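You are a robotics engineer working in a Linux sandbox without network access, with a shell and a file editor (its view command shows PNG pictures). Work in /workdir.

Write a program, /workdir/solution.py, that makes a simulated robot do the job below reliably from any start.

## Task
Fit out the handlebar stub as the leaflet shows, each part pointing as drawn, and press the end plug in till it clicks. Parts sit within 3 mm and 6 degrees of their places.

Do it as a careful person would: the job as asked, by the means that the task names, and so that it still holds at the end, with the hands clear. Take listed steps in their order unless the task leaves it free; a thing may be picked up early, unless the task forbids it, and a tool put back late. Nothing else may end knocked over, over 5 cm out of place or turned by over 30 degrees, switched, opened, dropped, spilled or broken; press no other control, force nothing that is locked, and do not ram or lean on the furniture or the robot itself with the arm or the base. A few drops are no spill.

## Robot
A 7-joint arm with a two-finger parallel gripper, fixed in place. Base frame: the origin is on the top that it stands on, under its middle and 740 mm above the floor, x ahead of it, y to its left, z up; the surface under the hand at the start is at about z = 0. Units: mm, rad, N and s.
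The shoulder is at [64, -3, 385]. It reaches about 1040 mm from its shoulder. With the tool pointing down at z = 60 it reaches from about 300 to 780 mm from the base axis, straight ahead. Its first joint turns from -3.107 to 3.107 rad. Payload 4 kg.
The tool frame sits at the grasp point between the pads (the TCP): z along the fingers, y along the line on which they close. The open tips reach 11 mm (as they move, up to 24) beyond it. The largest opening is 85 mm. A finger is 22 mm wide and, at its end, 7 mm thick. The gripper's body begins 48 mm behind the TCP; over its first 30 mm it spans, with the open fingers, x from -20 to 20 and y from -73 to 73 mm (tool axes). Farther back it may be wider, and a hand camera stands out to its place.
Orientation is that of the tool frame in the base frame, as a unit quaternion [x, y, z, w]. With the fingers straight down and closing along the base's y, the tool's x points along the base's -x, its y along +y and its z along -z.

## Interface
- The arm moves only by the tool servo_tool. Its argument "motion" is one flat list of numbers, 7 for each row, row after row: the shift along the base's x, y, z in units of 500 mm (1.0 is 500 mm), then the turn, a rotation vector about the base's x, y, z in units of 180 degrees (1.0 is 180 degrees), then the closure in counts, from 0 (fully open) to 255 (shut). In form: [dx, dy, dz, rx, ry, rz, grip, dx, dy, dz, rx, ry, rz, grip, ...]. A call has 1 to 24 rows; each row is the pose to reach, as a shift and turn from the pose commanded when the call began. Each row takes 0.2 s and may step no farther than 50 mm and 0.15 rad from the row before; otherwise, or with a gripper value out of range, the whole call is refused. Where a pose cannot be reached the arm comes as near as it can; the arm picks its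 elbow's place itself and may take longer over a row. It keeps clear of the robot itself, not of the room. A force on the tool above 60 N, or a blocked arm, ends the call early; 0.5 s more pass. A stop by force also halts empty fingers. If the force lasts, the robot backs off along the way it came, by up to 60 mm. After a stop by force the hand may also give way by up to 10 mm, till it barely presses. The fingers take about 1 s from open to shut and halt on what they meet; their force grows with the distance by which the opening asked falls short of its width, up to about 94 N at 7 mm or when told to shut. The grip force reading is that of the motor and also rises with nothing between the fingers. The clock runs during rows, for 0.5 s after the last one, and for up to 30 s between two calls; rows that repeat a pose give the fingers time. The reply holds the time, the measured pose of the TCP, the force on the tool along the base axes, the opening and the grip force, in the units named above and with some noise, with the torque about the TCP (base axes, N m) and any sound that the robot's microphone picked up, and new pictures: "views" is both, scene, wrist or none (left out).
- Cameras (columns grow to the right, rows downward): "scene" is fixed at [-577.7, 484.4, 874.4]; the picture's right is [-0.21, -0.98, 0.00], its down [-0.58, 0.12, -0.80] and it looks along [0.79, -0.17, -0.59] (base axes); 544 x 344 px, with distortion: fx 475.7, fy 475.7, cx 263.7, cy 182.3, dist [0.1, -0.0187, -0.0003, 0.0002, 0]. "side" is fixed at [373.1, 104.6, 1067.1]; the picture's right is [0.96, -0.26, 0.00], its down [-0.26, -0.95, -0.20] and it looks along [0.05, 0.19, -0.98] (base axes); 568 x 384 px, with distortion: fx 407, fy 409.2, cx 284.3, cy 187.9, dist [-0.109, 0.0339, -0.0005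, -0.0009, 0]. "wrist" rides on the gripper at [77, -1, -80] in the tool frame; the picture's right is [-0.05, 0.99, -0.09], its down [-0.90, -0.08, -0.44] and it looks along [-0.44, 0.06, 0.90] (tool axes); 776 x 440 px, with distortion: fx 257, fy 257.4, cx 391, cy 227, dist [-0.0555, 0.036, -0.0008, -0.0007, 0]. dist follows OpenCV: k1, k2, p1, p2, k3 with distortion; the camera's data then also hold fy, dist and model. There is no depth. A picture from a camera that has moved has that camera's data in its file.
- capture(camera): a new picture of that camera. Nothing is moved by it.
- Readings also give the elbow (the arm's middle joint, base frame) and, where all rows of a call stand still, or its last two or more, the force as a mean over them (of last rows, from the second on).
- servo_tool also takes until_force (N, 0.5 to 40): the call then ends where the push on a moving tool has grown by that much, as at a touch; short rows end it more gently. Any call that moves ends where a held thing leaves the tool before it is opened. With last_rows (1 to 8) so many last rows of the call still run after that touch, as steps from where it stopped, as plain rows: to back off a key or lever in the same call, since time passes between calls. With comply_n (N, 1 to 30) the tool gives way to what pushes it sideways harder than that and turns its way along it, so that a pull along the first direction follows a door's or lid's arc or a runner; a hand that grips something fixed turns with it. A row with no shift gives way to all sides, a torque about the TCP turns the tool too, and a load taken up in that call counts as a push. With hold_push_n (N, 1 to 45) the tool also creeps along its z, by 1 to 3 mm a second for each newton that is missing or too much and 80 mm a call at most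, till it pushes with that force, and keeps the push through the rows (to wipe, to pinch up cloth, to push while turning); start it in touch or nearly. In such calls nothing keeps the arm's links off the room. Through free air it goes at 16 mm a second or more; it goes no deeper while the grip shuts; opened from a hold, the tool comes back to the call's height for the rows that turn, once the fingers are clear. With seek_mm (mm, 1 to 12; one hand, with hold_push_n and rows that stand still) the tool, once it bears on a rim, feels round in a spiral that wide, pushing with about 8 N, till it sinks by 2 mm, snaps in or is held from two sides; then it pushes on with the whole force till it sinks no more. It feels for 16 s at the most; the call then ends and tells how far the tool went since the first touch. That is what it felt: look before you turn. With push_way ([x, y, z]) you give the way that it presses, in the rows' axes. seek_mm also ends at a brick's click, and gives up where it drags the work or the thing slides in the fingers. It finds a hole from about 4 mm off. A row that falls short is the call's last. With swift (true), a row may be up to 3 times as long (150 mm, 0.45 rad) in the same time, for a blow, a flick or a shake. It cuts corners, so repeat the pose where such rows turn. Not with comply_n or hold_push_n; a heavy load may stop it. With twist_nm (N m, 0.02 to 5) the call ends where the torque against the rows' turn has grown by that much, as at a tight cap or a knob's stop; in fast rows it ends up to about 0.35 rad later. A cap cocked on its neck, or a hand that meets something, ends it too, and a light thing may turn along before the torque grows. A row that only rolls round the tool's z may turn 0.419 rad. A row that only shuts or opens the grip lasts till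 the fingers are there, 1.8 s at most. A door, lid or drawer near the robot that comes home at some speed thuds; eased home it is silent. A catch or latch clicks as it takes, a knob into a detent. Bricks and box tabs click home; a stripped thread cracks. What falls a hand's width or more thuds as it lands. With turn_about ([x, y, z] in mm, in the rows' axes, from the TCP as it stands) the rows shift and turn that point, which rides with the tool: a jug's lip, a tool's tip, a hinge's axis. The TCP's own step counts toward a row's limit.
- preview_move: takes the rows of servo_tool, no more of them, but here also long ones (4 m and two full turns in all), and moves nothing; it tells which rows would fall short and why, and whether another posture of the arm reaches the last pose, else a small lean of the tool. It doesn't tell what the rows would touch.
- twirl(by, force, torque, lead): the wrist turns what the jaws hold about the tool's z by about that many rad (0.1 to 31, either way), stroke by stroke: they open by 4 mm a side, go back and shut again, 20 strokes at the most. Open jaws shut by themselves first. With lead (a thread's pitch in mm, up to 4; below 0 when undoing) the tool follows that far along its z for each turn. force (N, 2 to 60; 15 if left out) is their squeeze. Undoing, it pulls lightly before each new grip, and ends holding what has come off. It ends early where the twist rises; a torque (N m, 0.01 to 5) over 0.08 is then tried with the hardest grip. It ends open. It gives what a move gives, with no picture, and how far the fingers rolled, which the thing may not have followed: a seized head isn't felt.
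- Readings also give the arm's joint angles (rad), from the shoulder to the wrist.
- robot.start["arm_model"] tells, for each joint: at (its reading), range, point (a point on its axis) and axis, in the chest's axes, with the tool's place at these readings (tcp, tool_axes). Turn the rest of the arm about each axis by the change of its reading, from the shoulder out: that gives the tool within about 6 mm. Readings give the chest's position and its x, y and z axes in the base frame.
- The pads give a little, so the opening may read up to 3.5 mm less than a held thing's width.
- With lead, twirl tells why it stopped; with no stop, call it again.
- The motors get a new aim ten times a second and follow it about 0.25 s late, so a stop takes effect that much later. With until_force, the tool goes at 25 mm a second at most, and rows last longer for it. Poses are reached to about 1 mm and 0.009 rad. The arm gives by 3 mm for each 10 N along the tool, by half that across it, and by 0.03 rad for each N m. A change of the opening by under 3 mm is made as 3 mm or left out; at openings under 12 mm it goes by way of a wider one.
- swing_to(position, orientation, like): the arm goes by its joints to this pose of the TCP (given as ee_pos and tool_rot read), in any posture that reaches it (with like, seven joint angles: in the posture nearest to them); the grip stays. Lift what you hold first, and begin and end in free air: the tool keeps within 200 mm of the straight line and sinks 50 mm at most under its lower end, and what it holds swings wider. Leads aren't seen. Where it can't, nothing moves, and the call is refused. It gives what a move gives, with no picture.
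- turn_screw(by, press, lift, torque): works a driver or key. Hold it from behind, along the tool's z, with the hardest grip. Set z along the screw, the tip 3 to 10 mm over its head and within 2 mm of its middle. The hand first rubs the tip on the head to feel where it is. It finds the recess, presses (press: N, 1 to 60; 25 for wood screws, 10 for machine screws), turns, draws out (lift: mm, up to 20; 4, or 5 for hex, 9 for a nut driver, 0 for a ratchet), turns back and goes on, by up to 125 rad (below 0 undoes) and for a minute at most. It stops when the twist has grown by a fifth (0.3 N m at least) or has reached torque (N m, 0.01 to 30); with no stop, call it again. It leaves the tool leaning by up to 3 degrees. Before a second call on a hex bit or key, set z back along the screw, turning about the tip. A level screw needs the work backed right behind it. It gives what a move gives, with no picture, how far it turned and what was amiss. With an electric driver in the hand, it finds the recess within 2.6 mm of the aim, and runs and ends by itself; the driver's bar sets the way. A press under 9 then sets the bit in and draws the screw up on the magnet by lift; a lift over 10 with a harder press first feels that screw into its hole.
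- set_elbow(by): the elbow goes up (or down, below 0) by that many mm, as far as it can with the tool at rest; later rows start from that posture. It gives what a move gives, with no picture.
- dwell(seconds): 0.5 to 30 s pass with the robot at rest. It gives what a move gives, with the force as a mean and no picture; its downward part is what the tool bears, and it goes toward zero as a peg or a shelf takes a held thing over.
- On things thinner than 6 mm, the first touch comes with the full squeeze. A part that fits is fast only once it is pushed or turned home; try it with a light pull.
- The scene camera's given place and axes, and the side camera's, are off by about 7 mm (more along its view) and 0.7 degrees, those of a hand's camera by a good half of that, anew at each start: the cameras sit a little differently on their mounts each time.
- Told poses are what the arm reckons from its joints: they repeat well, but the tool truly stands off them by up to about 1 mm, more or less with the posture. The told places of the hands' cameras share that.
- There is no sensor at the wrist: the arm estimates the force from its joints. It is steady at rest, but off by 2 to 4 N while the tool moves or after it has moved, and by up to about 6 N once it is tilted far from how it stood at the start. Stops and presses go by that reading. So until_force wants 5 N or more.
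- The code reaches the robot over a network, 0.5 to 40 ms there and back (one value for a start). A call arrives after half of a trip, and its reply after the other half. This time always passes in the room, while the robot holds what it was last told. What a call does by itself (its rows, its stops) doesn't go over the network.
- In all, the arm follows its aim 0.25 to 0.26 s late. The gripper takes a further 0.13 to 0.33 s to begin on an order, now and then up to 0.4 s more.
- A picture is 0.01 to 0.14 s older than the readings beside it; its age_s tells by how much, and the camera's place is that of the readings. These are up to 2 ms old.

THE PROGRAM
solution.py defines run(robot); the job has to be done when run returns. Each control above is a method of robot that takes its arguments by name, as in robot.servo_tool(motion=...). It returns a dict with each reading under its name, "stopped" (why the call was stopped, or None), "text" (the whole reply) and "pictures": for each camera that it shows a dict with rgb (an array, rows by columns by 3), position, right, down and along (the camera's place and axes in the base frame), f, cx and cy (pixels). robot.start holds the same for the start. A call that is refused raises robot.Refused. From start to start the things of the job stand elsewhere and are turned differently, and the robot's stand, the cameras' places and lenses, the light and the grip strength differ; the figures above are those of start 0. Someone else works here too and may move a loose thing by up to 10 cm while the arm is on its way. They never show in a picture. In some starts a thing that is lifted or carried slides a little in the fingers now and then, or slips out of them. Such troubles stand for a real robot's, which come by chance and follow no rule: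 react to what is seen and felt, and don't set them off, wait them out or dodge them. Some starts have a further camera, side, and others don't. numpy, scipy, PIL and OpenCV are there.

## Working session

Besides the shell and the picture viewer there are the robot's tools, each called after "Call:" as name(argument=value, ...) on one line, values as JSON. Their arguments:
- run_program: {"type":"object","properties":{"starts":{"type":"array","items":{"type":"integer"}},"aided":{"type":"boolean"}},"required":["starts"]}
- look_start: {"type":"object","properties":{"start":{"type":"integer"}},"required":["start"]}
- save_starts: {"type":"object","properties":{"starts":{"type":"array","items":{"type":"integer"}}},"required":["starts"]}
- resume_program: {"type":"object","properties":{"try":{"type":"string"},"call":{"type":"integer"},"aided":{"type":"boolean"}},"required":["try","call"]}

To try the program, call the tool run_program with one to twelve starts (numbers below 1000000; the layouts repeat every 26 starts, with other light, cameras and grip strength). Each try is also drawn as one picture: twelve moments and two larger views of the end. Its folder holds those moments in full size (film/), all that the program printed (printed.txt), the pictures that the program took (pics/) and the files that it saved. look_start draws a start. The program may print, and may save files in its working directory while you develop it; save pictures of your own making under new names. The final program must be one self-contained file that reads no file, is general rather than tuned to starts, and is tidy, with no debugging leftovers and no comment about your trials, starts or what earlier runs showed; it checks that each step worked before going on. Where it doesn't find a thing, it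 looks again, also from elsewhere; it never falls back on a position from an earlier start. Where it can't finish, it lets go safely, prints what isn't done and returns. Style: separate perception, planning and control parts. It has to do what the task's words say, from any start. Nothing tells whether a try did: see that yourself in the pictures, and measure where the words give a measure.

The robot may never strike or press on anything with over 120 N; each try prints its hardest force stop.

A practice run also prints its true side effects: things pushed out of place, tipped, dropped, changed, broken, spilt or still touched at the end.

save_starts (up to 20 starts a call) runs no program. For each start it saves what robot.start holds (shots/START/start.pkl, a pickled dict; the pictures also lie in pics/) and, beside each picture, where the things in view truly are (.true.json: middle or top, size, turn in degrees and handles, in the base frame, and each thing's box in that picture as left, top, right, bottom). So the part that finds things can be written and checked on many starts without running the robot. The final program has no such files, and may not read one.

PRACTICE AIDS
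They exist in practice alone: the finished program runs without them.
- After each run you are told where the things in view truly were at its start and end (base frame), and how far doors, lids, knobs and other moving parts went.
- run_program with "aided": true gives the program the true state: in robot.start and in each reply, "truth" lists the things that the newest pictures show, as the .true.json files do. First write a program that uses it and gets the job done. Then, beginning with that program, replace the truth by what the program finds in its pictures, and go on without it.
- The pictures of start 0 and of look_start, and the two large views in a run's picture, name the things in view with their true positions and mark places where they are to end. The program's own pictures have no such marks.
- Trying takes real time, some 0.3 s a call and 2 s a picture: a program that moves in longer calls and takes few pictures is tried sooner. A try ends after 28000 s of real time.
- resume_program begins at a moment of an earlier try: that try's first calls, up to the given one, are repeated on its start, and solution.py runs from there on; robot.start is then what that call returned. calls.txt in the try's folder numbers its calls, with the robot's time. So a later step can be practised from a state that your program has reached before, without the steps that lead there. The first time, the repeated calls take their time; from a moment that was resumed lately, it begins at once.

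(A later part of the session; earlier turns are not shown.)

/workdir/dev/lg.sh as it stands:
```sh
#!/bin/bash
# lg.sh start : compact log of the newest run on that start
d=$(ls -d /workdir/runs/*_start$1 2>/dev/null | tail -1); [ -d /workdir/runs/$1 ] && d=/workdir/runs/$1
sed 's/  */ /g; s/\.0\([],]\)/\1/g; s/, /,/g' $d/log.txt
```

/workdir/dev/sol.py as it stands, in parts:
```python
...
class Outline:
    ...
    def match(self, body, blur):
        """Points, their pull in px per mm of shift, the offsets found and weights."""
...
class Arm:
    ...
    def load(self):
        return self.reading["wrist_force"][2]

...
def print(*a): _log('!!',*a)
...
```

Call:
run_program(starts=[54,9,26,24], aided=true)

```text
start 54: the program ran to its end; ended at 934 s after 399 calls; force stops 0; side effects: none; picture: runs/066_start54/film.png
truly, at the start (base frame, mm): gear shifter middle [580.0, 274.0, -2.0], turned -47.0 degrees; brake lever middle [352.0, 162.0, 46.0], turned 43.0 degrees; brass bell middle [717.0, 334.0, 12.0], turned -171.0 degrees; lock ring middle [670.0, 104.0, -4.0], turned 131.0 degrees; rubber grip middle [336.0, 372.0, 41.0], turned -132.0 degrees; lock ring middle [496.0, 321.0, -4.0], turned -14.0 degrees; blue bar end middle [525.0, 144.0, 3.0], turned 110.0 degrees; end plug middle [246.0, 208.0, 3.0], turned -142.0 degrees; brass thumb nut middle [111.0, 275.0, 107.0], turned 4.0 degrees; clamping flange middle [111.0, 275.0, 93.0], turned 4.0 degrees; felt wheel middle [111.0, 275.0, 79.0], turned 4.0 degrees; worn wheel middle [111.0, 275.0, 60.0], turned 4.0 degrees; arbor leaflet middle [-29.0, 586.0, 134.0], turned 4.0 degrees; arbor shaft middle [111.0, 275.0, 57.0], turned 4.0 degrees; scrap tray middle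 [-24.0, 364.0, 4.0], turned -2.0 degrees; new wheel middle [-49.0, 254.0, 0.0], turned -9.0 degrees
truly, at the end (base frame, mm): gear shifter middle [580.0, 274.0, -2.0], turned -47.0 degrees; brake lever middle [352.0, 162.0, 46.0], turned 43.0 degrees; brass bell middle [717.0, 334.0, 12.0], turned -171.0 degrees; lock ring middle [670.0, 104.0, -4.0], turned 131.0 degrees; rubber grip middle [232.0, 394.0, 41.0], turned 156.0 degrees; lock ring middle [496.0, 321.0, -4.0], turned -14.0 degrees; blue bar end middle [525.0, 144.0, 3.0], turned 110.0 degrees; end plug middle [246.0, 208.0, 3.0], turned -142.0 degrees; brass thumb nut middle [111.0, 275.0, 107.0], turned 4.0 degrees; clamping flange middle [111.0, 275.0, 93.0], turned 4.0 degrees; felt wheel middle [111.0, 275.0, 79.0], turned 4.0 degrees; worn wheel middle [111.0, 275.0, 60.0], turned 4.0 degrees; arbor leaflet middle [-29.0, 586.0, 134.0], turned 4.0 degrees; scrap tray middle [-36.0, 363.0, 4.0], turned -3.0 degrees
air10.1/7.4/F5 e3.1/1.3/F1 w3.4/0.9/F0 w3.4/0.4/F-0 w3.1/1.7/F-1 w3.4/1.5/F0 it didn't go onto 
air9.8/6.7/F4 e2.2/0.9/F1 w2.2/1.0/F1 w1.7/1.8/F0 w1.7/1.0/F1 w1.4/10.4/F0 ON the hand didn't co
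it slipped out of 
things aren't wher
things aren't wher
the arm didn't rea
it isn't in the fi
it slid in the fin
air10.1/6.7/F4 e3.9/1.5/F1 w3.9/2.5/F-0 w3.9/1.1/F-0 w4.2/1.0/F0 w3.9/1.6/F-1 it didn't go onto 
it slipped out of 
it slipped out of 
air9.8/7.5/F3 e3.1/1.2/F-1 w3.1/1.0/F1 w3.1/1.6/F0 w2.5/1.7/F-1 w2.5/1.5/F-0 it didn't go onto 
air9.8/7.7/F4 e1.7/0.5/F-0 w1.7/1.2/F0 w1.7/1.6/F-1 w1.7/2.0/F-1 w1.7/1.1/F-1 it didn't go onto

start 9: the program ran to its end; ended at 503 s after 240 calls; force stops 0; side effects: none; picture: runs/066_start9/film.png
truly, at the start (base frame, mm): gear shifter middle [670.0, 9.0, -2.0], turned -61.0 degrees; brake lever middle [633.0, 224.0, 40.0], turned 163.0 degrees; brass bell middle [593.0, 85.0, 10.0], turned 94.0 degrees; lock ring middle [805.0, 149.0, -4.0], turned 159.0 degrees; rubber grip middle [436.0, 208.0, 36.0], turned 177.0 degrees; lock ring middle [375.0, 252.0, -4.0], turned -128.0 degrees; blue bar end middle [497.0, 290.0, 3.0], turned 49.0 degrees; end plug middle [377.0, 116.0, 2.0], turned -33.0 degrees
truly, at the end (base frame, mm): gear shifter middle [670.0, 9.0, -2.0], turned -61.0 degrees; brake lever middle [633.0, 224.0, 40.0], turned 163.0 degrees; brass bell middle [593.0, 85.0, 10.0], turned 94.0 degrees; lock ring middle [805.0, 149.0, -4.0], turned 159.0 degrees; rubber grip middle [786.0, 40.0, 36.0], turned 60.0 degrees; lock ring middle [375.0, 252.0, -4.0], turned -128.0 degrees; blue bar end middle [497.0, 290.0, 3.0], turned 49.0 degrees; end plug middle [377.0, 116.0, 2.0], turned -33.0 degrees
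air9.1/8.2/F4 e2.3/1.2/F-0 w0.4/10.5/F-1 w0.4/10.9/F-0 ON next
air8.7/9.4/F6 e1.9/1.5/F0 w0.0/12.2/F1 w-0.6/13.2/F0 ON next
air7.5/6.5/F4 e3.5/2.2/F0 w3.5/1.9/F0 w1.1/13.7/F1 w0.7/18.5/F-0 ON next
air9.1/9.6/F7 e2.3/1.8/F0 w0.4/11.2/F-1 w0.4/11.1/F1 ON next
air9.1/8.6/F6 e1.9/2.2/F0 w0.4/10.5/F0 w0.4/10.4/F1 ON next
it slipped out of

start 26: the program ran to its end; ended at 1042 s after 474 calls; force stops 0; side effects: none; picture: runs/066_start26/film.png
truly, at the start (base frame, mm): gear shifter middle [436.0, 219.0, 7.0], turned 64.0 degrees; brake lever middle [479.0, 441.0, 50.0], turned -68.0 degrees; brass bell middle [288.0, 412.0, 19.0], turned -139.0 degrees; lock ring middle [657.0, 321.0, 5.0], turned -64.0 degrees; rubber grip middle [143.0, 333.0, 45.0], turned 31.0 degrees; lock ring middle [538.0, 163.0, 5.0], turned 38.0 degrees; blue bar end middle [617.0, 238.0, 11.0], turned 12.0 degrees; end plug middle [382.0, 394.0, 11.0], turned -112.0 degrees; brass thumb nut middle [83.0, 282.0, 110.0], turned 6.0 degrees
truly, at the end (base frame, mm): 
air8.7/11.1/F6 e2.1/1.9/F1 w2.1/2.3/F2 w0.9/13.7/F0 w0.9/13.5/F4 ON next
air7.6/9.2/F4 e1.3/0.6/F1 w1.3/1.4/F2 ON next
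it slipped out of 
air9.1/12.0/F6 e2.5/2.8/F1 w3.3/2.3/F3 w0.9/13.9/F3 w0.9/13.5/F3 ON next
it slipped out of 
it slipped out of 
things aren't wher
things aren't wher
things aren't wher
it slid in the fin
it slipped out of 
it slipped out of 
it slid in the fin
air8.0/7.8/F1 e2.1/1.4/F1 w0.9/8.9/F2 w0.5/9.3/F1 ON next
air7.6/7.9/F5 e1.7/1.8/F2 w1.3/4.6/F2 w0.5/9.1/F1 it isn't in the fi

start 24: the program ran to its end; ended at 756 s after 338 calls; force stops 0; side effects: none; picture: runs/066_start24/film.png
truly, at the start (base frame, mm): gear shifter middle [640.0, 256.0, 3.0], turned 123.0 degrees; brake lever middle [354.0, 311.0, 52.0], turned 141.0 degrees; brass bell middle [762.0, 280.0, 17.0], turned -48.0 degrees; lock ring middle [568.0, 283.0, 1.0], turned 11.0 degrees; rubber grip middle [636.0, 192.0, 47.0], turned 0.0 degrees; lock ring middle [741.0, 183.0, 1.0], turned -127.0 degrees; blue bar end middle [446.0, 329.0, 9.0], turned -107.0 degrees; end plug middle [415.0, 225.0, 8.0], turned -45.0 degrees; brass thumb nut middle [219.0, 216.0, 100.0], turned -4.0 degrees; clamping flange middle [219.0, 216.0, 88.0], turned -4.0 degrees; felt wheel middle [219.0, 216.0, 75.0], turned -4.0 degrees
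truly, at the end (base frame, mm): 
air10.5/9.4/F6 e2.3/2.2/F2 w2.3/1.8/F-0 w2.7/0.4/F1 w2.3/1.8/F1 w2.7/1.3/F1 it isn't in the fi
things aren't wher
air8.1/5.6/F3 e2.3/1.4/F0 w1.9/1.7/F3 w1.9/1.4/F0 w1.9/1.4/F1 w1.9/1.5/F1 it didn't go onto 
air8.1/5.7/F4 e3.1/1.4/F1 w3.1/1.5/F1 w3.1/1.0/F1 w3.1/1.8/F2 w3.1/1.6/F0 it didn't go onto 
air11.3/10.4/F4 e3.1/1.3/F-0 w3.1/1.2/F0 w3.1/2.0/F1 w3.1/2.1/F2 w3.1/0.9/F0 it didn't go onto 
air10.5/9.4/F4 e2.7/1.5/F1 w2.7/1.7/F2 w2.3/2.4/F2 w2.3/2.7/F2 w2.3/2.0/F2 it didn't go onto
```

```bash
cd /workdir; dev/lg.sh 066_start24 | grep -v route | awk '/PLAN rubber grip stub/{c++} c==3' | sed -n 8,60p | cut -c1-170; dev/lg.sh 066_start24 | grep "follow pushed" | cut -c1-170 | head -30
```

```text
 #147 360s servo 5r [-0.3,0,-100] -> [370.4,107.5,192.1] F [1,-1,2] w 49.9 0.1 
 #148 361s servo 1r [0,0,0] -> [370,107.3,192] F [1,-1,2] w 49.9 0.1 PIC 
 follow top rubber grip d [-0.1,0.1,-0.1] rot [0,0,0] sup 0.81>0.81 | err [0.1,0.5,-0.1] yaw 0.0 tilt 0/0
 #149 365s servo 16r [-0.1,0.1,-60.1] 10 -> [370.1,107.1,131.9] F [1,0,2] w 49.9 0.0 
 #150 366s servo 1r [0,0,0] -> [370.2,107.2,132.2] F [1,0,2] w 49.9 0.1 PIC 
 follow top rubber grip d [-0.2,0.2,-0] rot [-0,0,0] sup 0.77>0.79 | err [-0,0.8,-0.2] yaw 0.0 tilt 0/0
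 #151 369s servo 11r [-0.2,0.2,-40] 10 -> [370.2,107.4,92.3] F [1,-1,2] w 49.9 0.0 
 #152 370s servo 1r [0,0,0] -> [370.1,107.4,92.2] F [1,-1,2] w 49.9 0.1 PIC 
 follow top rubber grip d [-0.1,-0,0.2] rot [-0,0,0] sup 0.77>0.78 | err [-0.1,0.8,0] yaw 0.0 tilt 0/0
 #153 372s servo 3r [0,0,0] -> [370.2,107.5,92.4] F [1,-1,2] w 29.6 5.2 stopped in row 3: the held thing left the tool; the commanded pose is now the measured one 
 #154 374s servo 3r [0,0,0] -> [370.3,107.5,92.6] F [1,-1,2] w 26.9 3.9 
 #155 375s servo 3r [0,0,0] -> [370.3,107.5,92.6] F [1,-1,2] w 25.0 5.8 
 #156 380s servo 24r [47.7,35.1,189] -> [418.2,142.5,281.5] F [-0,-0,0] w 25.0 5.3 
 #157 386s servo 24r [76.5,55.6,50.6] -> [494.4,198.5,331.8] F [2,0,1] w 24.6 5.4 
 #158 387s servo 4r [14.6,10.6,0] -> [508.6,209.1,332] F [1,0,0] w 25.0 5.6 
 #159 388s servo 1r [0,0,-0.5] -> [508.5,208.9,331.7] F [1,0,0] w 25.0 5.4 
 #160 388s servo 1r [0,0,0] -> [508.5,208.9,331.7] F [1,0,0] w 25.0 5.1 PIC 
 follow pushed rubber grip d [0,-0.2,-0.1] rot [0.1,0,0] sup 0.65>0.68 | err [-1.1,0.1,0.2] yaw 0.0 tilt 0/0
 tube [-0.1,-0.04,0.01]
 #161 390s servo 2r [0.4,-0.1,-16.6] -> [509.6,208.5,314.6] F [1,1,0] w 24.6 5.3 
 #162 390s servo 1r [0,0,0] -> [509.4,208.7,314.8] F [1,1,0] w 24.6 5.6 PIC 
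 follow pushed rubber grip d [0.1,-0,-0] rot [0,0.1,0] sup 0.64>0.64 | err [-1.2,0.8,0.3] yaw 0.0 tilt 0/0
 tube [0,0,-0]
 #163 392s servo 1r [0.1,0.1,-1] -> [509.3,208.7,313.5] F [1,1,0] w 24.6 5.1 
 rim 309.9 end [509.6,208.7,172.8]
 #164 394s servo 7r [0,0,-5] 9 -> [509.3,208.6,309.9] F [1,1,3] w 24.6 5.6 
 #165 395s servo 3r [0,0,0] -> [509.3,208.6,308.6] F [1,1,0] w 30.4 1.4 
 #166 397s servo 8r [0,0,-2.5] -> [509.4,208.6,306.4] F [0,0,3] w 30.8 1.7 
 #167 399s servo 8r [0,0,-2.5] -> [509.6,209.2,303.9] F [1,0,0] w 30.8 1.4 
 #168 401s servo 8r [0,0,-2.5] -> [509.3,208.8,301.4] F [1,1,1] w 30.8 1.4 
 #169 403s servo 8r [0,0,-2.5] -> [509.1,208.9,298.9] F [0,0,1] w 30.8 1.5 
 #170 404s servo 1r [0,0,0] -> [509.2,208.9,298.8] F [0,0,0] w 30.8 2.1 PIC 
 follow pushed rubber grip d [-0.7,0.1,-9.5] rot [-0,-0.6,-0] sup 0.22>0.44 | err [-3.4,1,-2.2] yaw 0.0 tilt 0/2
!! air8.1/5.6/F3 e2.3/1.4/F0 w1.9/1.7/F3 w1.9/1.4/F0 w1.9/1.4/F1 w1.9/1.5/F1 it didn't go onto the tube
 #171 406s servo 3r [0,0,0] -> [509.2,208.9,298.8] F [0,0,1] w 28.1 2.3 
 #172 407s servo 3r [0,0,0] -> [509.2,208.9,299] F [0,0,1] w 25.0 5.5 
 #173 409s servo 3r [0,0,0] -> [509.2,208.9,299.1] F [0,0,1] w 22.6 7.9 
 #174 410s servo 6r [-0.4,0.2,81] -> [509.4,208.9,380.3] F [1,-0,0] w 22.6 8.3 
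 set_down [((0,0,82),0,0,0) open 51 n2 c0.00 at [569,59,-4] tilt 0]
 #175 415s swing -> [569.1,58.5,370] F [1,-0,-1] w 22.6 8.5 
 #176 416s servo 1r [0,0,0] -> [569.1,59,370.1] F [1,-0,-1] w 22.6 8.5 PIC 
 follow pushed rubber grip d [-0,0.1,0.1] rot [-0.1,-0,-0] sup 0.55>0.56 | err [-3.3,0.9,-4] yaw 0.0 tilt 0/2
 #177 419s servo 10r [-0,0,-237.4] -> [570,59,133.1] F [2,0,1] w 22.6 8.3 
 #178 422s servo 12r [0,0,-47] 10 -> [569.6,58.9,85.7] F [1,-0,0] w 22.6 8.4 
 #179 424s servo 10r [0,0,-4] 6 -> [569.4,58.8,82.3] F [1,0,0] w 22.6 8.8 
 #180 426s servo 3r [0,0,0] -> [569.4,58.8,82.3] F [1,0,1] w 50.3 0.0 
 #181 431s servo 21r [0,-0,288.4] -> [569.2,58.7,370.9] F [1,0,1] w 50.3 0.1 
 follow pushed rubber grip d [0,-0,-0] rot [0,0,-0] sup 0.66>0.67 | err [-1,0.7,-0.1] yaw 0.0 tilt 0/0
 follow pushed rubber grip d [0.1,-0.1,-0] rot [0,0.1,-0] sup 0.65>0.67 | err [-0.8,0.6,-0.6] yaw 0.0 tilt 0/0
 follow pushed rubber grip LOST d [0,0,0] rot [0,0,0] sup 0.13>0.13 | err [-7,1,-11.7] yaw 0.0 tilt 0/6
 follow pushed rubber grip d [0.2,-0,0.1] rot [-0,-0,-0.1] sup 0.58>0.68 | err [0.7,-0.2,1.1] yaw 0.0 tilt 0/0
 follow pushed rubber grip d [0,-0.2,-0.1] rot [0.1,0,0] sup 0.65>0.68 | err [-1.1,0.1,0.2] yaw 0.0 tilt 0/0
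 follow pushed rubber grip d [0.1,-0,-0] rot [0,0.1,0] sup 0.64>0.64 | err [-1.2,0.8,0.3] yaw 0.0 tilt 0/0
 follow pushed rubber grip d [-0.7,0.1,-9.5] rot [-0,-0.6,-0] sup 0.22>0.44 | err [-3.4,1,-2.2] yaw 0.0 tilt 0/2
 follow pushed rubber grip d [-0,0.1,0.1] rot [-0.1,-0,-0] sup 0.55>0.56 | err [-3.3,0.9,-4] yaw 0.0 tilt 0/2
 follow pushed rubber grip d [0,-0.1,-0.1] rot [0,0.1,-0] sup 0.66>0.68 | err [-1.2,0.8,0.4] yaw 0.0 tilt 0/0
 follow pushed rubber grip d [0.1,-0.1,-0] rot [0,0.1,-0] sup 0.66>0.67 | err [-0.8,1.1,-0.2] yaw 0.0 tilt 0/0
 follow pushed rubber grip d [0.2,-0.2,-10.4] rot [0.2,0.1,-0] sup 0.21>0.43 | err [-3.4,0.6,-2.4] yaw 0.0 tilt 0/2
 follow pushed rubber grip d [-0.1,0.2,-0.1] rot [-0.1,-0.1,0] sup 0.45>0.48 | err [-2.9,0.5,-2.8] yaw 0.0 tilt 0/2
 follow pushed rubber grip d [-0.1,-0.1,-0.1] rot [0,0,0] sup 0.63>0.65 | err [-1.1,0.2,0.3] yaw 0.0 tilt 1/0
 follow pushed rubber grip d [0,-0.2,-0.1] rot [0.1,0,0] sup 0.62>0.64 | err [-0.6,0.4,0.7] yaw 0.0 tilt 0/0
 follow pushed rubber grip d [0.4,0.4,-12.9] rot [-0.3,0.3,0] sup 0.25>0.61 | err [-0.7,1,0.2] yaw 0.0 tilt 0/1
 follow pushed rubber grip d [-0.1,-0.1,-0.1] rot [0,-0,-0] sup 0.56>0.57 | err [-1,1,0.3] yaw 0.0 tilt 0/1
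 follow pushed rubber grip d [0,-0.3,-0] rot [0.1,0,-0] sup 0.58>0.65 | err [-0.8,0.8,0.3] yaw 0.0 tilt 0/0
 follow pushed rubber grip d [0,-0,-0] rot [-0,0.1,-0] sup 0.69>0.69 | err [-0.8,0.9,-0.2] yaw 0.0 tilt 0/0
 follow pushed rubber grip d [0.7,0.1,-9.4] rot [-0,0.5,-0] sup 0.22>0.46 | err [-3,0.9,-1.8] yaw 0.0 tilt 1/3
 follow pushed rubber grip d [0.2,-0.2,0.1] rot [-0,-0,-0] sup 0.56>0.68 | err [-0.7,1.1,0.4] yaw 0.0 tilt 0/180
```

```bash
cd /workdir/dev; cat t62.py; cat rp.py; grep "^scene" ../runs/066_start*/log.txt; python - <<'E'
import pickle
for s in (24,54,9,26):
    rec=pickle.load(open(f'/workdir/runs/066_start{s}/rec.pkl','rb'))
    names={}
    for r in rec[:40]:
        if not isinstance(r[2],str):
            for t in r[2].get('truth') or []: names[t['name']]=t
    print(s,[(k,v['centre']) for k,v in names.items() if 'stub' in k or 'handle' in k])
E
```

```text
"""t62.py run n... : overlay of the held part before/after follow at these calls"""
from rp import *
d=rundir(sys.argv[1]); M=module(d+'/solution.py'); rec=pickle.load(open(d+'/rec.pkl','rb')); want=list(map(int,sys.argv[2:]))
P=M._Proxy(Replay(rec,1e9)); job=M.Job(P); ims=[]
g=M.Scene.follow
def f(s,part,views,*a,**k):
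    b0=part.body; r=g(s,part,views,*a,**k)
    if P.n in want:
        v=views[0]; S=s.search_for(part,views,False); o=s.bodies(part)
        c=v.project(b0.middle).round().astype(int); x0,y0=c-70
        for b in (None,b0,part.body):
            im=cv2.resize((255*(v.rgb[y0:y0+140,x0:x0+140]/255.)**0.6).astype(np.uint8),None,fx=3,fy=3,interpolation=cv2.INTER_CUBIC)
            if b:
                for ol in M.outlines_of(b,views,o):
                    for p in ol.trace(b)[1]: cv2.circle(im,tuple(np.int32((p-(x0,y0)+0.5)*3)),1,(0,255,0),-1)
                    print(P.n,'sup',np.round(ol.support(b),1),'col',round(S.colour_share(b),2),'sight',round(s.sight(part,b,views),2),'in tool',job.arm.pose.local(b.middle).round(1))
            ims.append(im)
        if P.n==max(want): show('a.jpg',mont(ims,3)); raise End
    return r
M.Scene.follow=f
try: job.run()
except End: pass
"""offline replay of a recorded try"""
import sys,glob,pickle,importlib.util; sys.path.insert(0,'/workdir/dev')
import numpy as np, cv2
from u import mont,show
def rundir(r):
    return sorted(glob.glob(f'/workdir/runs/*_start{r}'))[-1] if str(r).isdigit() else '/workdir/runs/'+r
def module(path):
    sp=importlib.util.spec_from_file_location('m'+str(abs(hash(path))),path); m=importlib.util.module_from_spec(sp); sys.modules[sp.name]=m; sp.loader.exec_module(m); return m
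def full(r):
    r=dict(r); r['pictures']={k:dict(p,rgb=cv2.imdecode(p['rgb'],1)) for k,p in r['pictures'].items()}; return r
class End(BaseException): pass
class Replay:
    class Refused(Exception): pass
    def __init__(s,rec,upto): s.rec=rec; s.i=0; s.upto=upto; s.start=full(rec[0][2])
    def __getattr__(s,name):
        def f(**k):
            s.i+=1
            if s.i>s.upto or s.i>=len(s.rec): raise End
            n,kk,r=s.rec[s.i]; assert n==name,(s.i,n,name)
            if isinstance(r,str): raise s.Refused(r)
            return full(r)
        return f
def replay(r,upto=1e9,new=False):
    d=rundir(r); M=module('/workdir/dev/sol.py' if new else d+'/solution.py'); rec=pickle.load(open(d+'/rec.pkl','rb'))
    job=M.Job(M._Proxy(Replay(rec,upto)))
    try: job.run()
    except End: pass
    return M,job
def cached(M,s):
    D=pickle.load(open(f'/tmp/sc{s}.pkl','rb')); job=M.Job(type('R',(),{'start':D['start']})); B=lambda sh,a:M.Body(sh,M.Pose(*a[:2]),a[2])
    sc=job.scene=M.Scene.__new__(M.Scene); sc.stub=B(M.STUB,D['stub']); sc.parts=[M.Part(k,B(k.shape,a)) for k,a in zip(M.LEAFLET_ORDER,D['parts'])]; sc.stack=[]; sc.lost_at=[]
    sc.relief=M.Relief(D['foot']); sc.relief.free=D['free']; job.hand=M.Hand(M.Pose(*D['cam'])); return job
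../runs/066_start24/log.txt:scene [509.0, 208.8, -3.5] yaw -3.3 up [0.0, 0.0, 1.0] 1.054 top 214.2 mount [-0.7, 1.3, 0.8] 24s
../runs/066_start26/log.txt:scene [371.0, 320.3, -1.5] yaw 5.9 up [0.0, 0.0, 1.0] 0.948 top 194.2 mount [-1.1, 1.6, 1.1] 21s
../runs/066_start54/log.txt:scene [399.6, 303.1, -9.5] yaw 3.7 up [0.0, 0.0, 1.0] 1.038 top 204.9 mount [0.7, -1.8, 1.2] 23s
../runs/066_start9/log.txt:scene [491.5, 184.0, -8.4] yaw -1.1 up [0.0, 0.0, 1.0] 0.913 top 180.2 mount [-1.5, -1.0, -14.1] 19s
24 [('handlebar leaflet', [592.0, 500.0, 121.0])]
54 [('handlebar leaflet', [583.0, 604.0, 134.0])]
9 [('handlebar leaflet', [642.0, 495.0, 124.0])]
26 [('handlebar leaflet', [461.0, 635.0, 136.0])]
```

```bash
cd /workdir/dev; sed -i 's/x0,y0=c-70/x0,y0=c-70; y0=max(0,y0)/' t62.py; python t62.py 066_start24 162 170 2>&1 | tail -6
```

```text
air10.5/9.4/F6 e2.3/2.2/F2 w2.3/1.8/F-0 w2.7/0.4/F1 w2.3/1.8/F1 w2.7/1.3/F1 it isn't in the fi
things aren't wher
162 sup [122.  185.5] col 0.72 sight 0.98 in tool [-0.6 -0.2 45.7]
162 sup [122.9 185.7] col 0.72 sight 0.98 in tool [-0.5 -0.2 45.7]
170 sup [ 43.9 194.5] col 0.77 sight 0.89 in tool [-0.5 -0.2 45.5]
170 sup [ 85.9 188.9] col 0.88 sight 0.95 in tool [-0.6 -0.2 36.1]
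```

View /workdir/v/a.jpg

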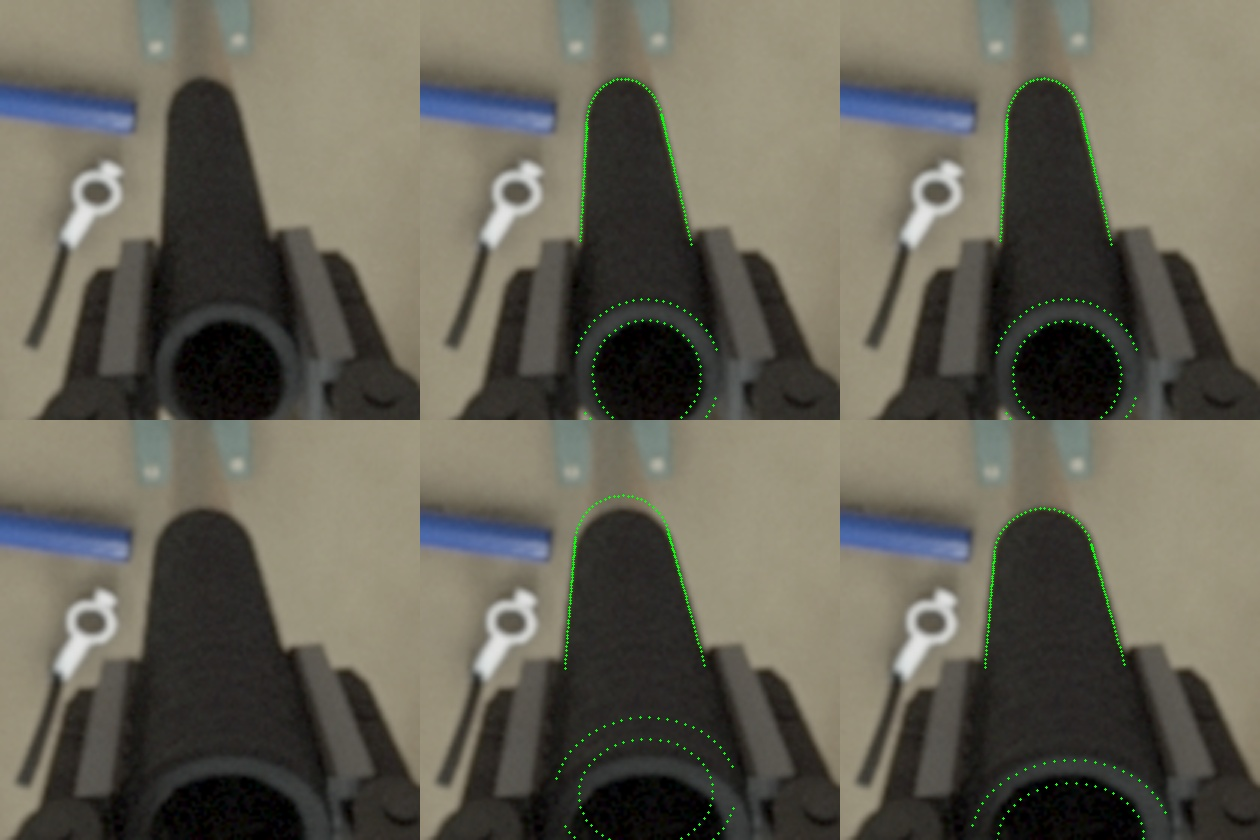

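```bash
cd /workdir; dev/lg.sh 063_start54 | grep -v route | sed -n '543,553p;1480,1490p' | cut -c1-200; echo; dev/lg.sh 066_start54 | grep -v route | grep -n -B7 -A3 "!! .*\(slipped\|didn't come\|didn't reach\)" | cut -c1-190 | head -90
```

```text
 #421 1107s servo 1r [0,0,0] -> [331.5,390,147.5] F [1,-1,-0] w 15.7 0.0 PIC 
 follow top rubber grip d [-0,-0,0] rot [-0,0,-0] sup 0.81>0.81 | err [-0.1,-0.7,-0.3] yaw 0.0 tilt 0/0
 #422 1110s servo 10r [-0,-0,-40] 10 -> [331.9,390.2,107.4] F [2,-0,-1] w 15.7 0.0 
 #423 1111s servo 1r [0,0,0] -> [331.9,390.3,107.7] F [2,-0,-1] w 15.7 0.0 PIC 
 follow top rubber grip d [-0.2,0.1,0.3] rot [-0,0,-0] sup 0.70>0.73 | err [-0.3,-0.6,-0] yaw 0.0 tilt 0/0
 #424 1113s servo 3r [0,0,0] -> [332.3,390.4,109.3] F [2,0,2] w 4.5 60.2 
 #425 1114s servo 1r [0,0,0] -> [332.3,390.4,109.3] F [2,0,2] w 4.5 60.4 PIC 
 follow hand rubber grip d [-0.9,-1.6,0.2] rot [0.4,-0.1,-0.4] sup 0.29>0.78 | err [0.4,-0.5,0.5] yaw 0.0 tilt 1/0
 #426 1118s servo 24r [7.6,-7.5,284.2] -> [331.3,389.8,385.9] F [1,-0,-0] w 0.0 51.0 thud,thud stopped in row 19: the held thing left the tool; the commanded pose is now the measured one 
!! Step 5,rubber grip: it slipped out of the fingers.
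 forget rubber grip
 follow top rubber grip d [0,-0,0.1] rot [0,0,0] sup 0.82>0.83 | err [0.4,-0.7,-0.4] yaw 0.0 tilt 0/0
 #1149 3065s servo 10r [0,-0,-39.9] 10 -> [462.5,435.7,107.7] F [2,1,1] w 16.0 0.0 
 #1150 3066s servo 1r [0,0,0] -> [462.4,435.6,107.9] F [2,1,1] w 16.0 0.1 PIC 
 follow top rubber grip d [-0.2,0.1,0.3] rot [0,0,0] sup 0.72>0.75 | err [0.2,-0.6,-0.1] yaw 0.0 tilt 0/0
 #1151 3068s servo 3r [0,0,0] -> [462.4,436,108.2] F [2,2,1] w 5.3 61.4 
 #1152 3069s servo 1r [0,0,0] -> [462.4,436,108.2] F [2,2,2] w 5.3 61.3 PIC 
 follow hand rubber grip d [0.3,-4.1,-1.6] rot [1.4,0.8,-1.4] sup 0.18>0.79 | err [0.5,-0.1,0.7] yaw 0.0 tilt 2/2
 #1153 3075s servo 24r [-5.9,-11.7,284.2] -> [455.7,424.6,391.7] F [2,0,0] w 5.3 60.3 
 #1154 3076s servo 24r [-34.1,-71,0] -> [449.4,410.7,392.2] F [3,1,2] w 0.0 49.8 thud stopped in row 5: the held thing left the tool; the commanded pose is now the measured one 
!! Step 5,rubber grip: it slipped out of the fingers.
 forget rubber grip

129- #96 220s servo 8r [0,0,-2.5] -> [399.5,302.7,296.2] F [1,0,1] w 30.0 1.0 
130- #97 222s servo 8r [0,0,-2.5] -> [399.5,302.6,293.9] F [1,-0,0] w 30.5 1.8 
131- #98 224s servo 8r [0,0,-2.5] -> [399.3,303,291] F [0,-1,1] w 30.5 1.0 
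132- #99 227s servo 8r [0,0,-2.5] -> [399.6,302.9,288.6] F [1,0,0] w 30.8 10.4 
133- #100 228s servo 1r [0,0,0] -> [399.6,302.9,288.6] F [1,0,0] w 30.8 10.0 PIC 
134- follow pushed rubber grip d [0,-0.1,-0] rot [0,0,-0] sup 0.33>0.33 | err [-4.2,-0,-9.8] yaw 0.0 tilt 0/4
135- #101 229s servo 6r [0.1,-0,81] -> [399.9,302.8,330.6] F [1,-1,1] w 29.7 0.9 stopped in row 4: the held thing left the tool; the commanded pose is now the measured one 
136:!! air9.8/6.7/F4 e2.2/0.9/F1 w2.2/1.0/F1 w1.7/1.8/F0 w1.7/1.0/F1 w1.4/10.4/F0 ON the hand didn't come clear
137- #102 231s servo 3r [0,0,0] -> [399.6,302.7,330.8] F [0,-1,1] w 28.3 2.6 
138- #103 232s servo 3r [0,0,0] -> [399.6,302.7,330.5] F [0,-1,1] w 24.1 4.0 
139- #104 234s servo 3r [0,0,0] -> [399.6,302.6,330.3] F [0,-1,2] w 22.4 6.4 
140- #105 235s servo 3r [-0.3,-0.2,39.2] -> [399.4,302.7,370.3] F [0,0,1] w 22.4 6.4 
141- set_down [((0,0,82),0,0,0) open 50 n2 c0.00 at [220,393,-10] tilt 0]
142- #106 240s swing -> [271.8,377,371.3] F [-1,0,1] w 21.3 0.0 thud,thud,thud the held thing left the tool; the commanded pose is now the measured one 
143:!! it slipped out of the fingers
144- #107 241s servo 3r [0,0,0] -> [275.3,375.5,371] F [-1,-1,1] w 17.9 0.2 
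145- #108 242s servo 3r [0,0,0] -> [275.3,375.5,371] F [-0,-1,1] w 17.9 0.0 
146- #109 243s servo 3r [0,0,0] -> [275.3,375.5,371] F [-1,-1,1] w 14.0 0.0 
--
250- #185 446s servo 24r [66.9,-35.4,0] -> [393.7,305.8,321.6] F [-0,0,0] w 22.1 6.4 
251- #186 446s servo 2r [5.6,-2.9,0] -> [400.2,303.6,322] F [-0,0,2] w 22.1 6.5 
252- #187 447s servo 1r [0,0,-0.1] -> [399.8,303.3,321.9] F [-0,-0,3] w 22.4 6.8 
253- #188 448s servo 1r [0,0,0] -> [399.8,303.2,321.9] F [-0,-0,3] w 22.4 6.7 PIC 
254- follow pushed rubber grip d [0.1,-0.1,-0] rot [0.1,0.1,-0] sup 0.32>0.34 | err [13.6,-0.8,21] yaw 0.0 tilt 0/177
255- tube [-0.1,0.03,0.01]
256- #189 450s servo 2r [-0.6,-0,-17] -> [399.4,303.9,305.6] F [-0,1,1] w 22.1 6.5 stopped in row 2: the held thing left the tool; the commanded pose is now the measured one 
257:!! the arm didn't reach a pose
258- #190 451s servo 5r [0,0,63.6] -> [399.8,304.4,369.4] F [0,-0,0] w 22.1 6.5 
259- #191 454s swing -> [398.8,302.7,368.9] F [-0,0,-0] w 22.1 6.3 
260- #192 455s servo 5r [0,0,-48] -> [398.6,303.3,320.6] F [1,-0,-1] w 22.1 6.6 
--
318-!! air10.1/6.7/F4 e3.9/1.5/F1 w3.9/2.5/F-0 w3.9/1.1/F-0 w4.2/1.0/F0 w3.9/1.6/F-1 it didn't go onto the tube
319- #232 532s servo 3r [0,0,0] -> [399.4,303.6,288.6] F [1,-0,-1] w 28.3 2.0 
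320- #233 534s servo 3r [0,0,0] -> [399.4,303.7,288.6] F [1,-0,-0] w 24.9 3.5 
321- #234 535s servo 3r [0,0,0] -> [399.7,302.8,288.7] F [1,-0,-0] w 22.1 6.9 
322- #235 537s servo 6r [0.1,-0.4,81] -> [399.8,302.7,370.3] F [1,-1,-0] w 22.1 6.7 
323- set_down [((0,0,82),0,0,0) open 50 n2 c0.00 at [232,393,-10] tilt 0]
324- #236 541s swing -> [272.1,381.7,362.1] F [-0,0,0] w 20.7 0.1 thud,thud the held thing left the tool; the commanded pose is now the measured one 
325:!! it slipped out of the fingers
326- #237 542s servo 3r [0,0,0] -> [273.8,379.7,362.3] F [-0,0,0] w 17.6 0.1 
327- #238 544s servo 3r [0,0,0] -> [273.8,379.7,362.2] F [-0,0,-0] w 14.8 0.1 
328- forget rubber grip
--
362- #267 618s servo 1r [0,0,0] -> [326.4,376.1,24.4] F [0,-0,-0] w 50.1 0.2 PIC 
363- follow lying rubber grip d [0.1,-0,0.2] rot [0,-0.2,0] sup 0.80>0.83 | err [-0.6,-0.6,-0.1] yaw 0.0 tilt 90/90
364- #268 625s servo 3r [0,0,0] -> [326.5,376.3,24.6] F [1,1,0] w 28.3 1.0 
365- #269 626s servo 3r [0,0,0] -> [326.5,376.4,24.6] F [0,0,0] w 24.1 4.4 
366- #270 628s servo 3r [0,0,0] -> [327.2,376.3,24.9] F [2,0,-0] w 22.4 6.1 
367- set_down [[4,-0,51] w32 lean -69 open 50 n2 c0.48 at [718,207,-10] tilt 0]
368- #271 633s servo 24r [19.2,-8.8,234] -> [346.3,367,258.4] F [0,0,-0] w 21.3 0.0 thud stopped in row 24: the held thing left the tool; the commanded pose is now the measured one 
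369:!! it slipped out of the fingers
370- #272 634s servo 3r [0,0,0] -> [346.3,367,258.4] F [0,-0,-0] w 17.9 0.1 
371- #273 636s servo 3r [0,0,0] -> [346.3,367,258.4] F [0,-0,-0] w 14.0 0.1 
372- forget rubber grip
```

```bash
cd /workdir/dev; python - <<'E'
import pickle,glob,numpy as np
for s in (24,54,9,26):
    rec=pickle.load(open(f'/workdir/runs/066_start{s}/rec.pkl','rb'))
    o=[]
    for i,r in enumerate(rec[:-3]):
        if not isinstance(r[2],str) and r[2]['pictures'] and rec[i+2][1].get('until_force')==9:
            for t in r[2].get('truth') or []:
                if 'grip' in t['name']:
                    from scipy.spatial.transform import Rotation as Ro
                    R=Ro.from_quat(r[2]['tool_rot']).as_matrix()
                    o.append((t['centre'][:2],t['tilt'],'tool',rec[i+2][2]['ee_pos'][:2],round(np.degrees(np.arctan2(R[1,0],R[0,0]))),'rel yaw',round((t['yaw']-np.degrees(np.arctan2(R[1,0],R[0,0])))%90),t['size']))
    print(s); [print('  ',*x) for x in o]
    for d in sorted(glob.glob(f'/workdir/runs/*_start{s}')):
        try: rec=pickle.load(open(d+'/rec.pkl','rb'))
        except: continue
        T=[t['centre'] for r in rec if not isinstance(r[2],str) for t in r[2].get('truth') or [] if 'lock' in t['name'] and 50<t['centre'][2]<75]
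        if T: print('  ring',d[-12:],T[-1]); break
E
```

```text
24
   [510.0, 208.0] 0 tool [509.6, 208.5] -3 rel yaw 45 [33.0, 33.0, 102.0]
   [510.0, 208.0] 0 tool [509.3, 208.6] -3 rel yaw 75 [33.0, 33.0, 102.0]
   [510.0, 208.0] 0 tool [509.2, 208.8] -3 rel yaw 75 [33.0, 33.0, 102.0]
   [509.0, 208.0] 0 tool [510.1, 208.6] -3 rel yaw 75 [33.0, 33.0, 102.0]
   [510.0, 208.0] 0 tool [509.0, 208.7] -4 rel yaw 75 [33.0, 33.0, 102.0]
  ring /040_start24 [509.0, 208.0, 70.0]
54
   [399.0, 303.0] 0 tool [399.8, 303.2] 4 rel yaw 30 [33.0, 33.0, 100.0]
   [400.0, 303.0] 0 tool [399.8, 303.6] 4 rel yaw 26 [33.0, 33.0, 100.0]
   [400.0, 303.0] 180 tool [400.2, 303.8] 4 rel yaw 45 [33.0, 33.0, 100.0]
   [399.0, 303.0] 1 tool [398.7, 303.0] 4 rel yaw 0 [33.0, 33.0, 100.0]
   [400.0, 303.0] 0 tool [400.1, 303.0] 4 rel yaw 60 [33.0, 33.0, 100.0]
  ring /063_start54 [400.0, 304.0, 65.0]
9
   [493.0, 184.0] 0 tool [491.8, 183.6] -1 rel yaw 68 [29.0, 29.0, 88.0]
   [492.0, 184.0] 0 tool [491.9, 183.9] -1 rel yaw 0 [29.0, 29.0, 88.0]
   [492.0, 183.0] 0 tool [491.7, 183.7] -1 rel yaw 83 [29.0, 29.0, 88.0]
   [493.0, 184.0] 0 tool [492.0, 184.1] -1 rel yaw 75 [29.0, 29.0, 88.0]
   [492.0, 184.0] 0 tool [492.3, 183.8] -1 rel yaw 75 [29.0, 29.0, 88.0]
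26
   [371.0, 321.0] 0 tool [371.5, 320.9] 6 rel yaw 16 [30.0, 30.0, 91.0]
   [372.0, 320.0] 0 tool [371.3, 320.6] 6 rel yaw 29 [30.0, 30.0, 91.0]
   [371.0, 320.0] 0 tool [371.6, 320.8] 6 rel yaw 45 [30.0, 30.0, 91.0]
   [374.0, 321.0] 178 tool [369.4, 320.6] 6 rel yaw 45 [30.0, 30.0, 91.0]
   [372.0, 320.0] 180 tool [371.2, 320.6] 6 rel yaw 45 [30.0, 30.0, 91.0]
  ring /051_start26 [371.0, 320.0, 66.0]
```

```bash
cd /workdir; for r in 052 053 054 055 056 057 058 059 060 061 062 063; do python dev/sm.py ${r}_ 2>/dev/null; done | python -c "
import sys,re
for l in sys.stdin:
    n=l.split()[0]; it=l.split('|')[0].split(', '); o=[]; on=False
    for x in it:
        if x.startswith('grip:'): on=True
        elif re.match(r'\w+(:|>| DRAG)',x): on=False
        if on and x!='thud': o.append(x.replace('grip:',''))
    print(n.replace('start',''),' '.join(o))
"
```

```text
052_23 tip seek !didn't go !slipped out
052_29 tip
052_30 
052_31 tip
056_18 
056_26 
056_29 
057_29 tip !slipped out 0
057_30 tip !slid in !slipped out STRAIGHTEN
057_32 tip
057_33 tip
058_28 tip
058_32 tip STRAIGHTEN
058_34 tip
058_35 tip !doesn't stay 0 !slipped out 0
059_36 tip !slipped out 0
059_37 tip !doesn't stay 0
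059_38 tip REF
059_39 tip
060_40 tip !doesn't stay 0
060_41 tip STRAIGHTEN
060_42 tip
060_43 tip !doesn't stay 0
061_44 tip
061_45 tip STRAIGHTEN
061_46 tip
061_47 tip
062_48 
062_49 tip
062_50 tip
062_51 tip seek !didn't go !stuck on tip seek !didn't go seek !slipped out
063_52 tip !doesn't stay 0 !didn't go tip !doesn't stay 0
063_53 tip
063_54 tip REF !slipped out 0 !slipped out STRAIGHTEN 0 !slipped out 0 !isn't in !slipped out 0 !slipped out 0 !slipped out STRAIGHTEN
063_55 tip
```

```bash
cd /workdir; cat runs/05[7-9]*/log.txt runs/06*/log.txt | grep "follow \(pushed\|hand\)" | python -c "
import sys,re,numpy as np,collections
D=collections.defaultdict(list)
for l in sys.stdin:
    m=re.search(r'follow (\w+) (.*?) +(LOST)? d .*sup [\d.]+>([\d.]+).*err (\[.*?\])',l)
    if m: D[m[1],m[2]].append((float(m[4]),np.linalg.norm(eval(m[5])),bool(m[3])))
for k,v in D.items():
    v=np.array(v); good=v[v[:,1]<3.5]; bad=v[v[:,1]>=3.5]
    print(k,len(v),'good low',np.sort(good[:,0])[:8],'| bad',[(a,round(b),'L' if c else '') for a,b,c in bad.tolist()])
"
```

```text
('hand', 'gear shifter') 106 good low [0.2  0.43 0.46 0.46 0.46 0.47 0.48 0.48] | bad [(0.61, 4, ''), (0.59, 4, ''), (0.57, 4, ''), (0.55, 4, ''), (0.57, 4, ''), (0.57, 4, ''), (0.57, 4, ''), (0.49, 4, ''), (0.49, 5, ''), (0.47, 4, ''), (0.5, 4, ''), (0.5, 4, ''), (0.5, 5, ''), (0.49, 4, ''), (0.51, 4, ''), (0.51, 4, ''), (0.54, 5, ''), (0.54, 5, ''), (0.51, 5, ''), (0.56, 4, ''), (0.56, 4, ''), (0.54, 4, '')]
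('hand', 'brake lever') 89 good low [0.5  0.51 0.52 0.52 0.53 0.54 0.54 0.56] | bad [(0.84, 6, ''), (0.62, 4, ''), (0.63, 4, ''), (0.66, 4, '')]
('hand', 'bell') 88 good low [0.48 0.49 0.52 0.52 0.53 0.53 0.53 0.54] | bad [(0.57, 5, '')]
('hand', 'lock ring') 175 good low [0.44 0.44 0.45 0.45 0.45 0.46 0.46 0.46] | bad [(0.76, 11, ''), (0.75, 10, ''), (0.82, 10, ''), (0.59, 9, ''), (0.56, 9, ''), (0.8, 12, ''), (0.7, 12, ''), (0.03, 11, 'L'), (0.51, 5, ''), (0.47, 4, '')]
('hand', 'rubber grip') 125 good low [0.33 0.39 0.57 0.58 0.59 0.6  0.61 0.61] | bad [(0.35, 4, ''), (0.37, 4, ''), (0.43, 4, ''), (0.67, 4, ''), (0.7, 4, ''), (0.69, 4, ''), (0.67, 4, ''), (0.68, 5, ''), (0.68, 5, ''), (0.69, 4, ''), (0.34, 4, '')]
('pushed', 'rubber grip') 122 good low [0.48 0.51 0.53 0.53 0.55 0.56 0.57 0.57] | bad [(0.5, 4, ''), (0.11, 21, 'L'), (0.13, 14, 'L'), (0.44, 4, ''), (0.56, 5, ''), (0.43, 4, ''), (0.48, 4, ''), (0.46, 4, ''), (0.47, 8, ''), (0.5, 8, ''), (0.54, 7, ''), (0.54, 6, ''), (0.58, 6, ''), (0.42, 7, ''), (0.47, 7, ''), (0.21, 9, 'L'), (0.23, 9, 'L'), (0.33, 11, ''), (0.34, 25, ''), (0.22, 16, 'L'), (0.48, 14, ''), (0.5, 14, ''), (0.64, 5, ''), (0.5, 6, '')]
('hand', 'bar end') 80 good low [0.38 0.39 0.4  0.41 0.44 0.44 0.45 0.45] | bad [(0.4, 4, ''), (0.55, 4, ''), (0.56, 4, ''), (0.52, 5, ''), (0.49, 4, ''), (0.51, 4, ''), (0.51, 4, '')]
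('hand', 'end plug') 62 good low [0.1  0.19 0.25 0.28 0.3  0.34 0.34 0.35] | bad [(0.5, 4, ''), (0.5, 4, ''), (0.62, 4, '')]
('pushed', 'end plug') 26 good low [0.3  0.38 0.38 0.39 0.39 0.39 0.39 0.4 ] | bad [(0.49, 4, '')]
```

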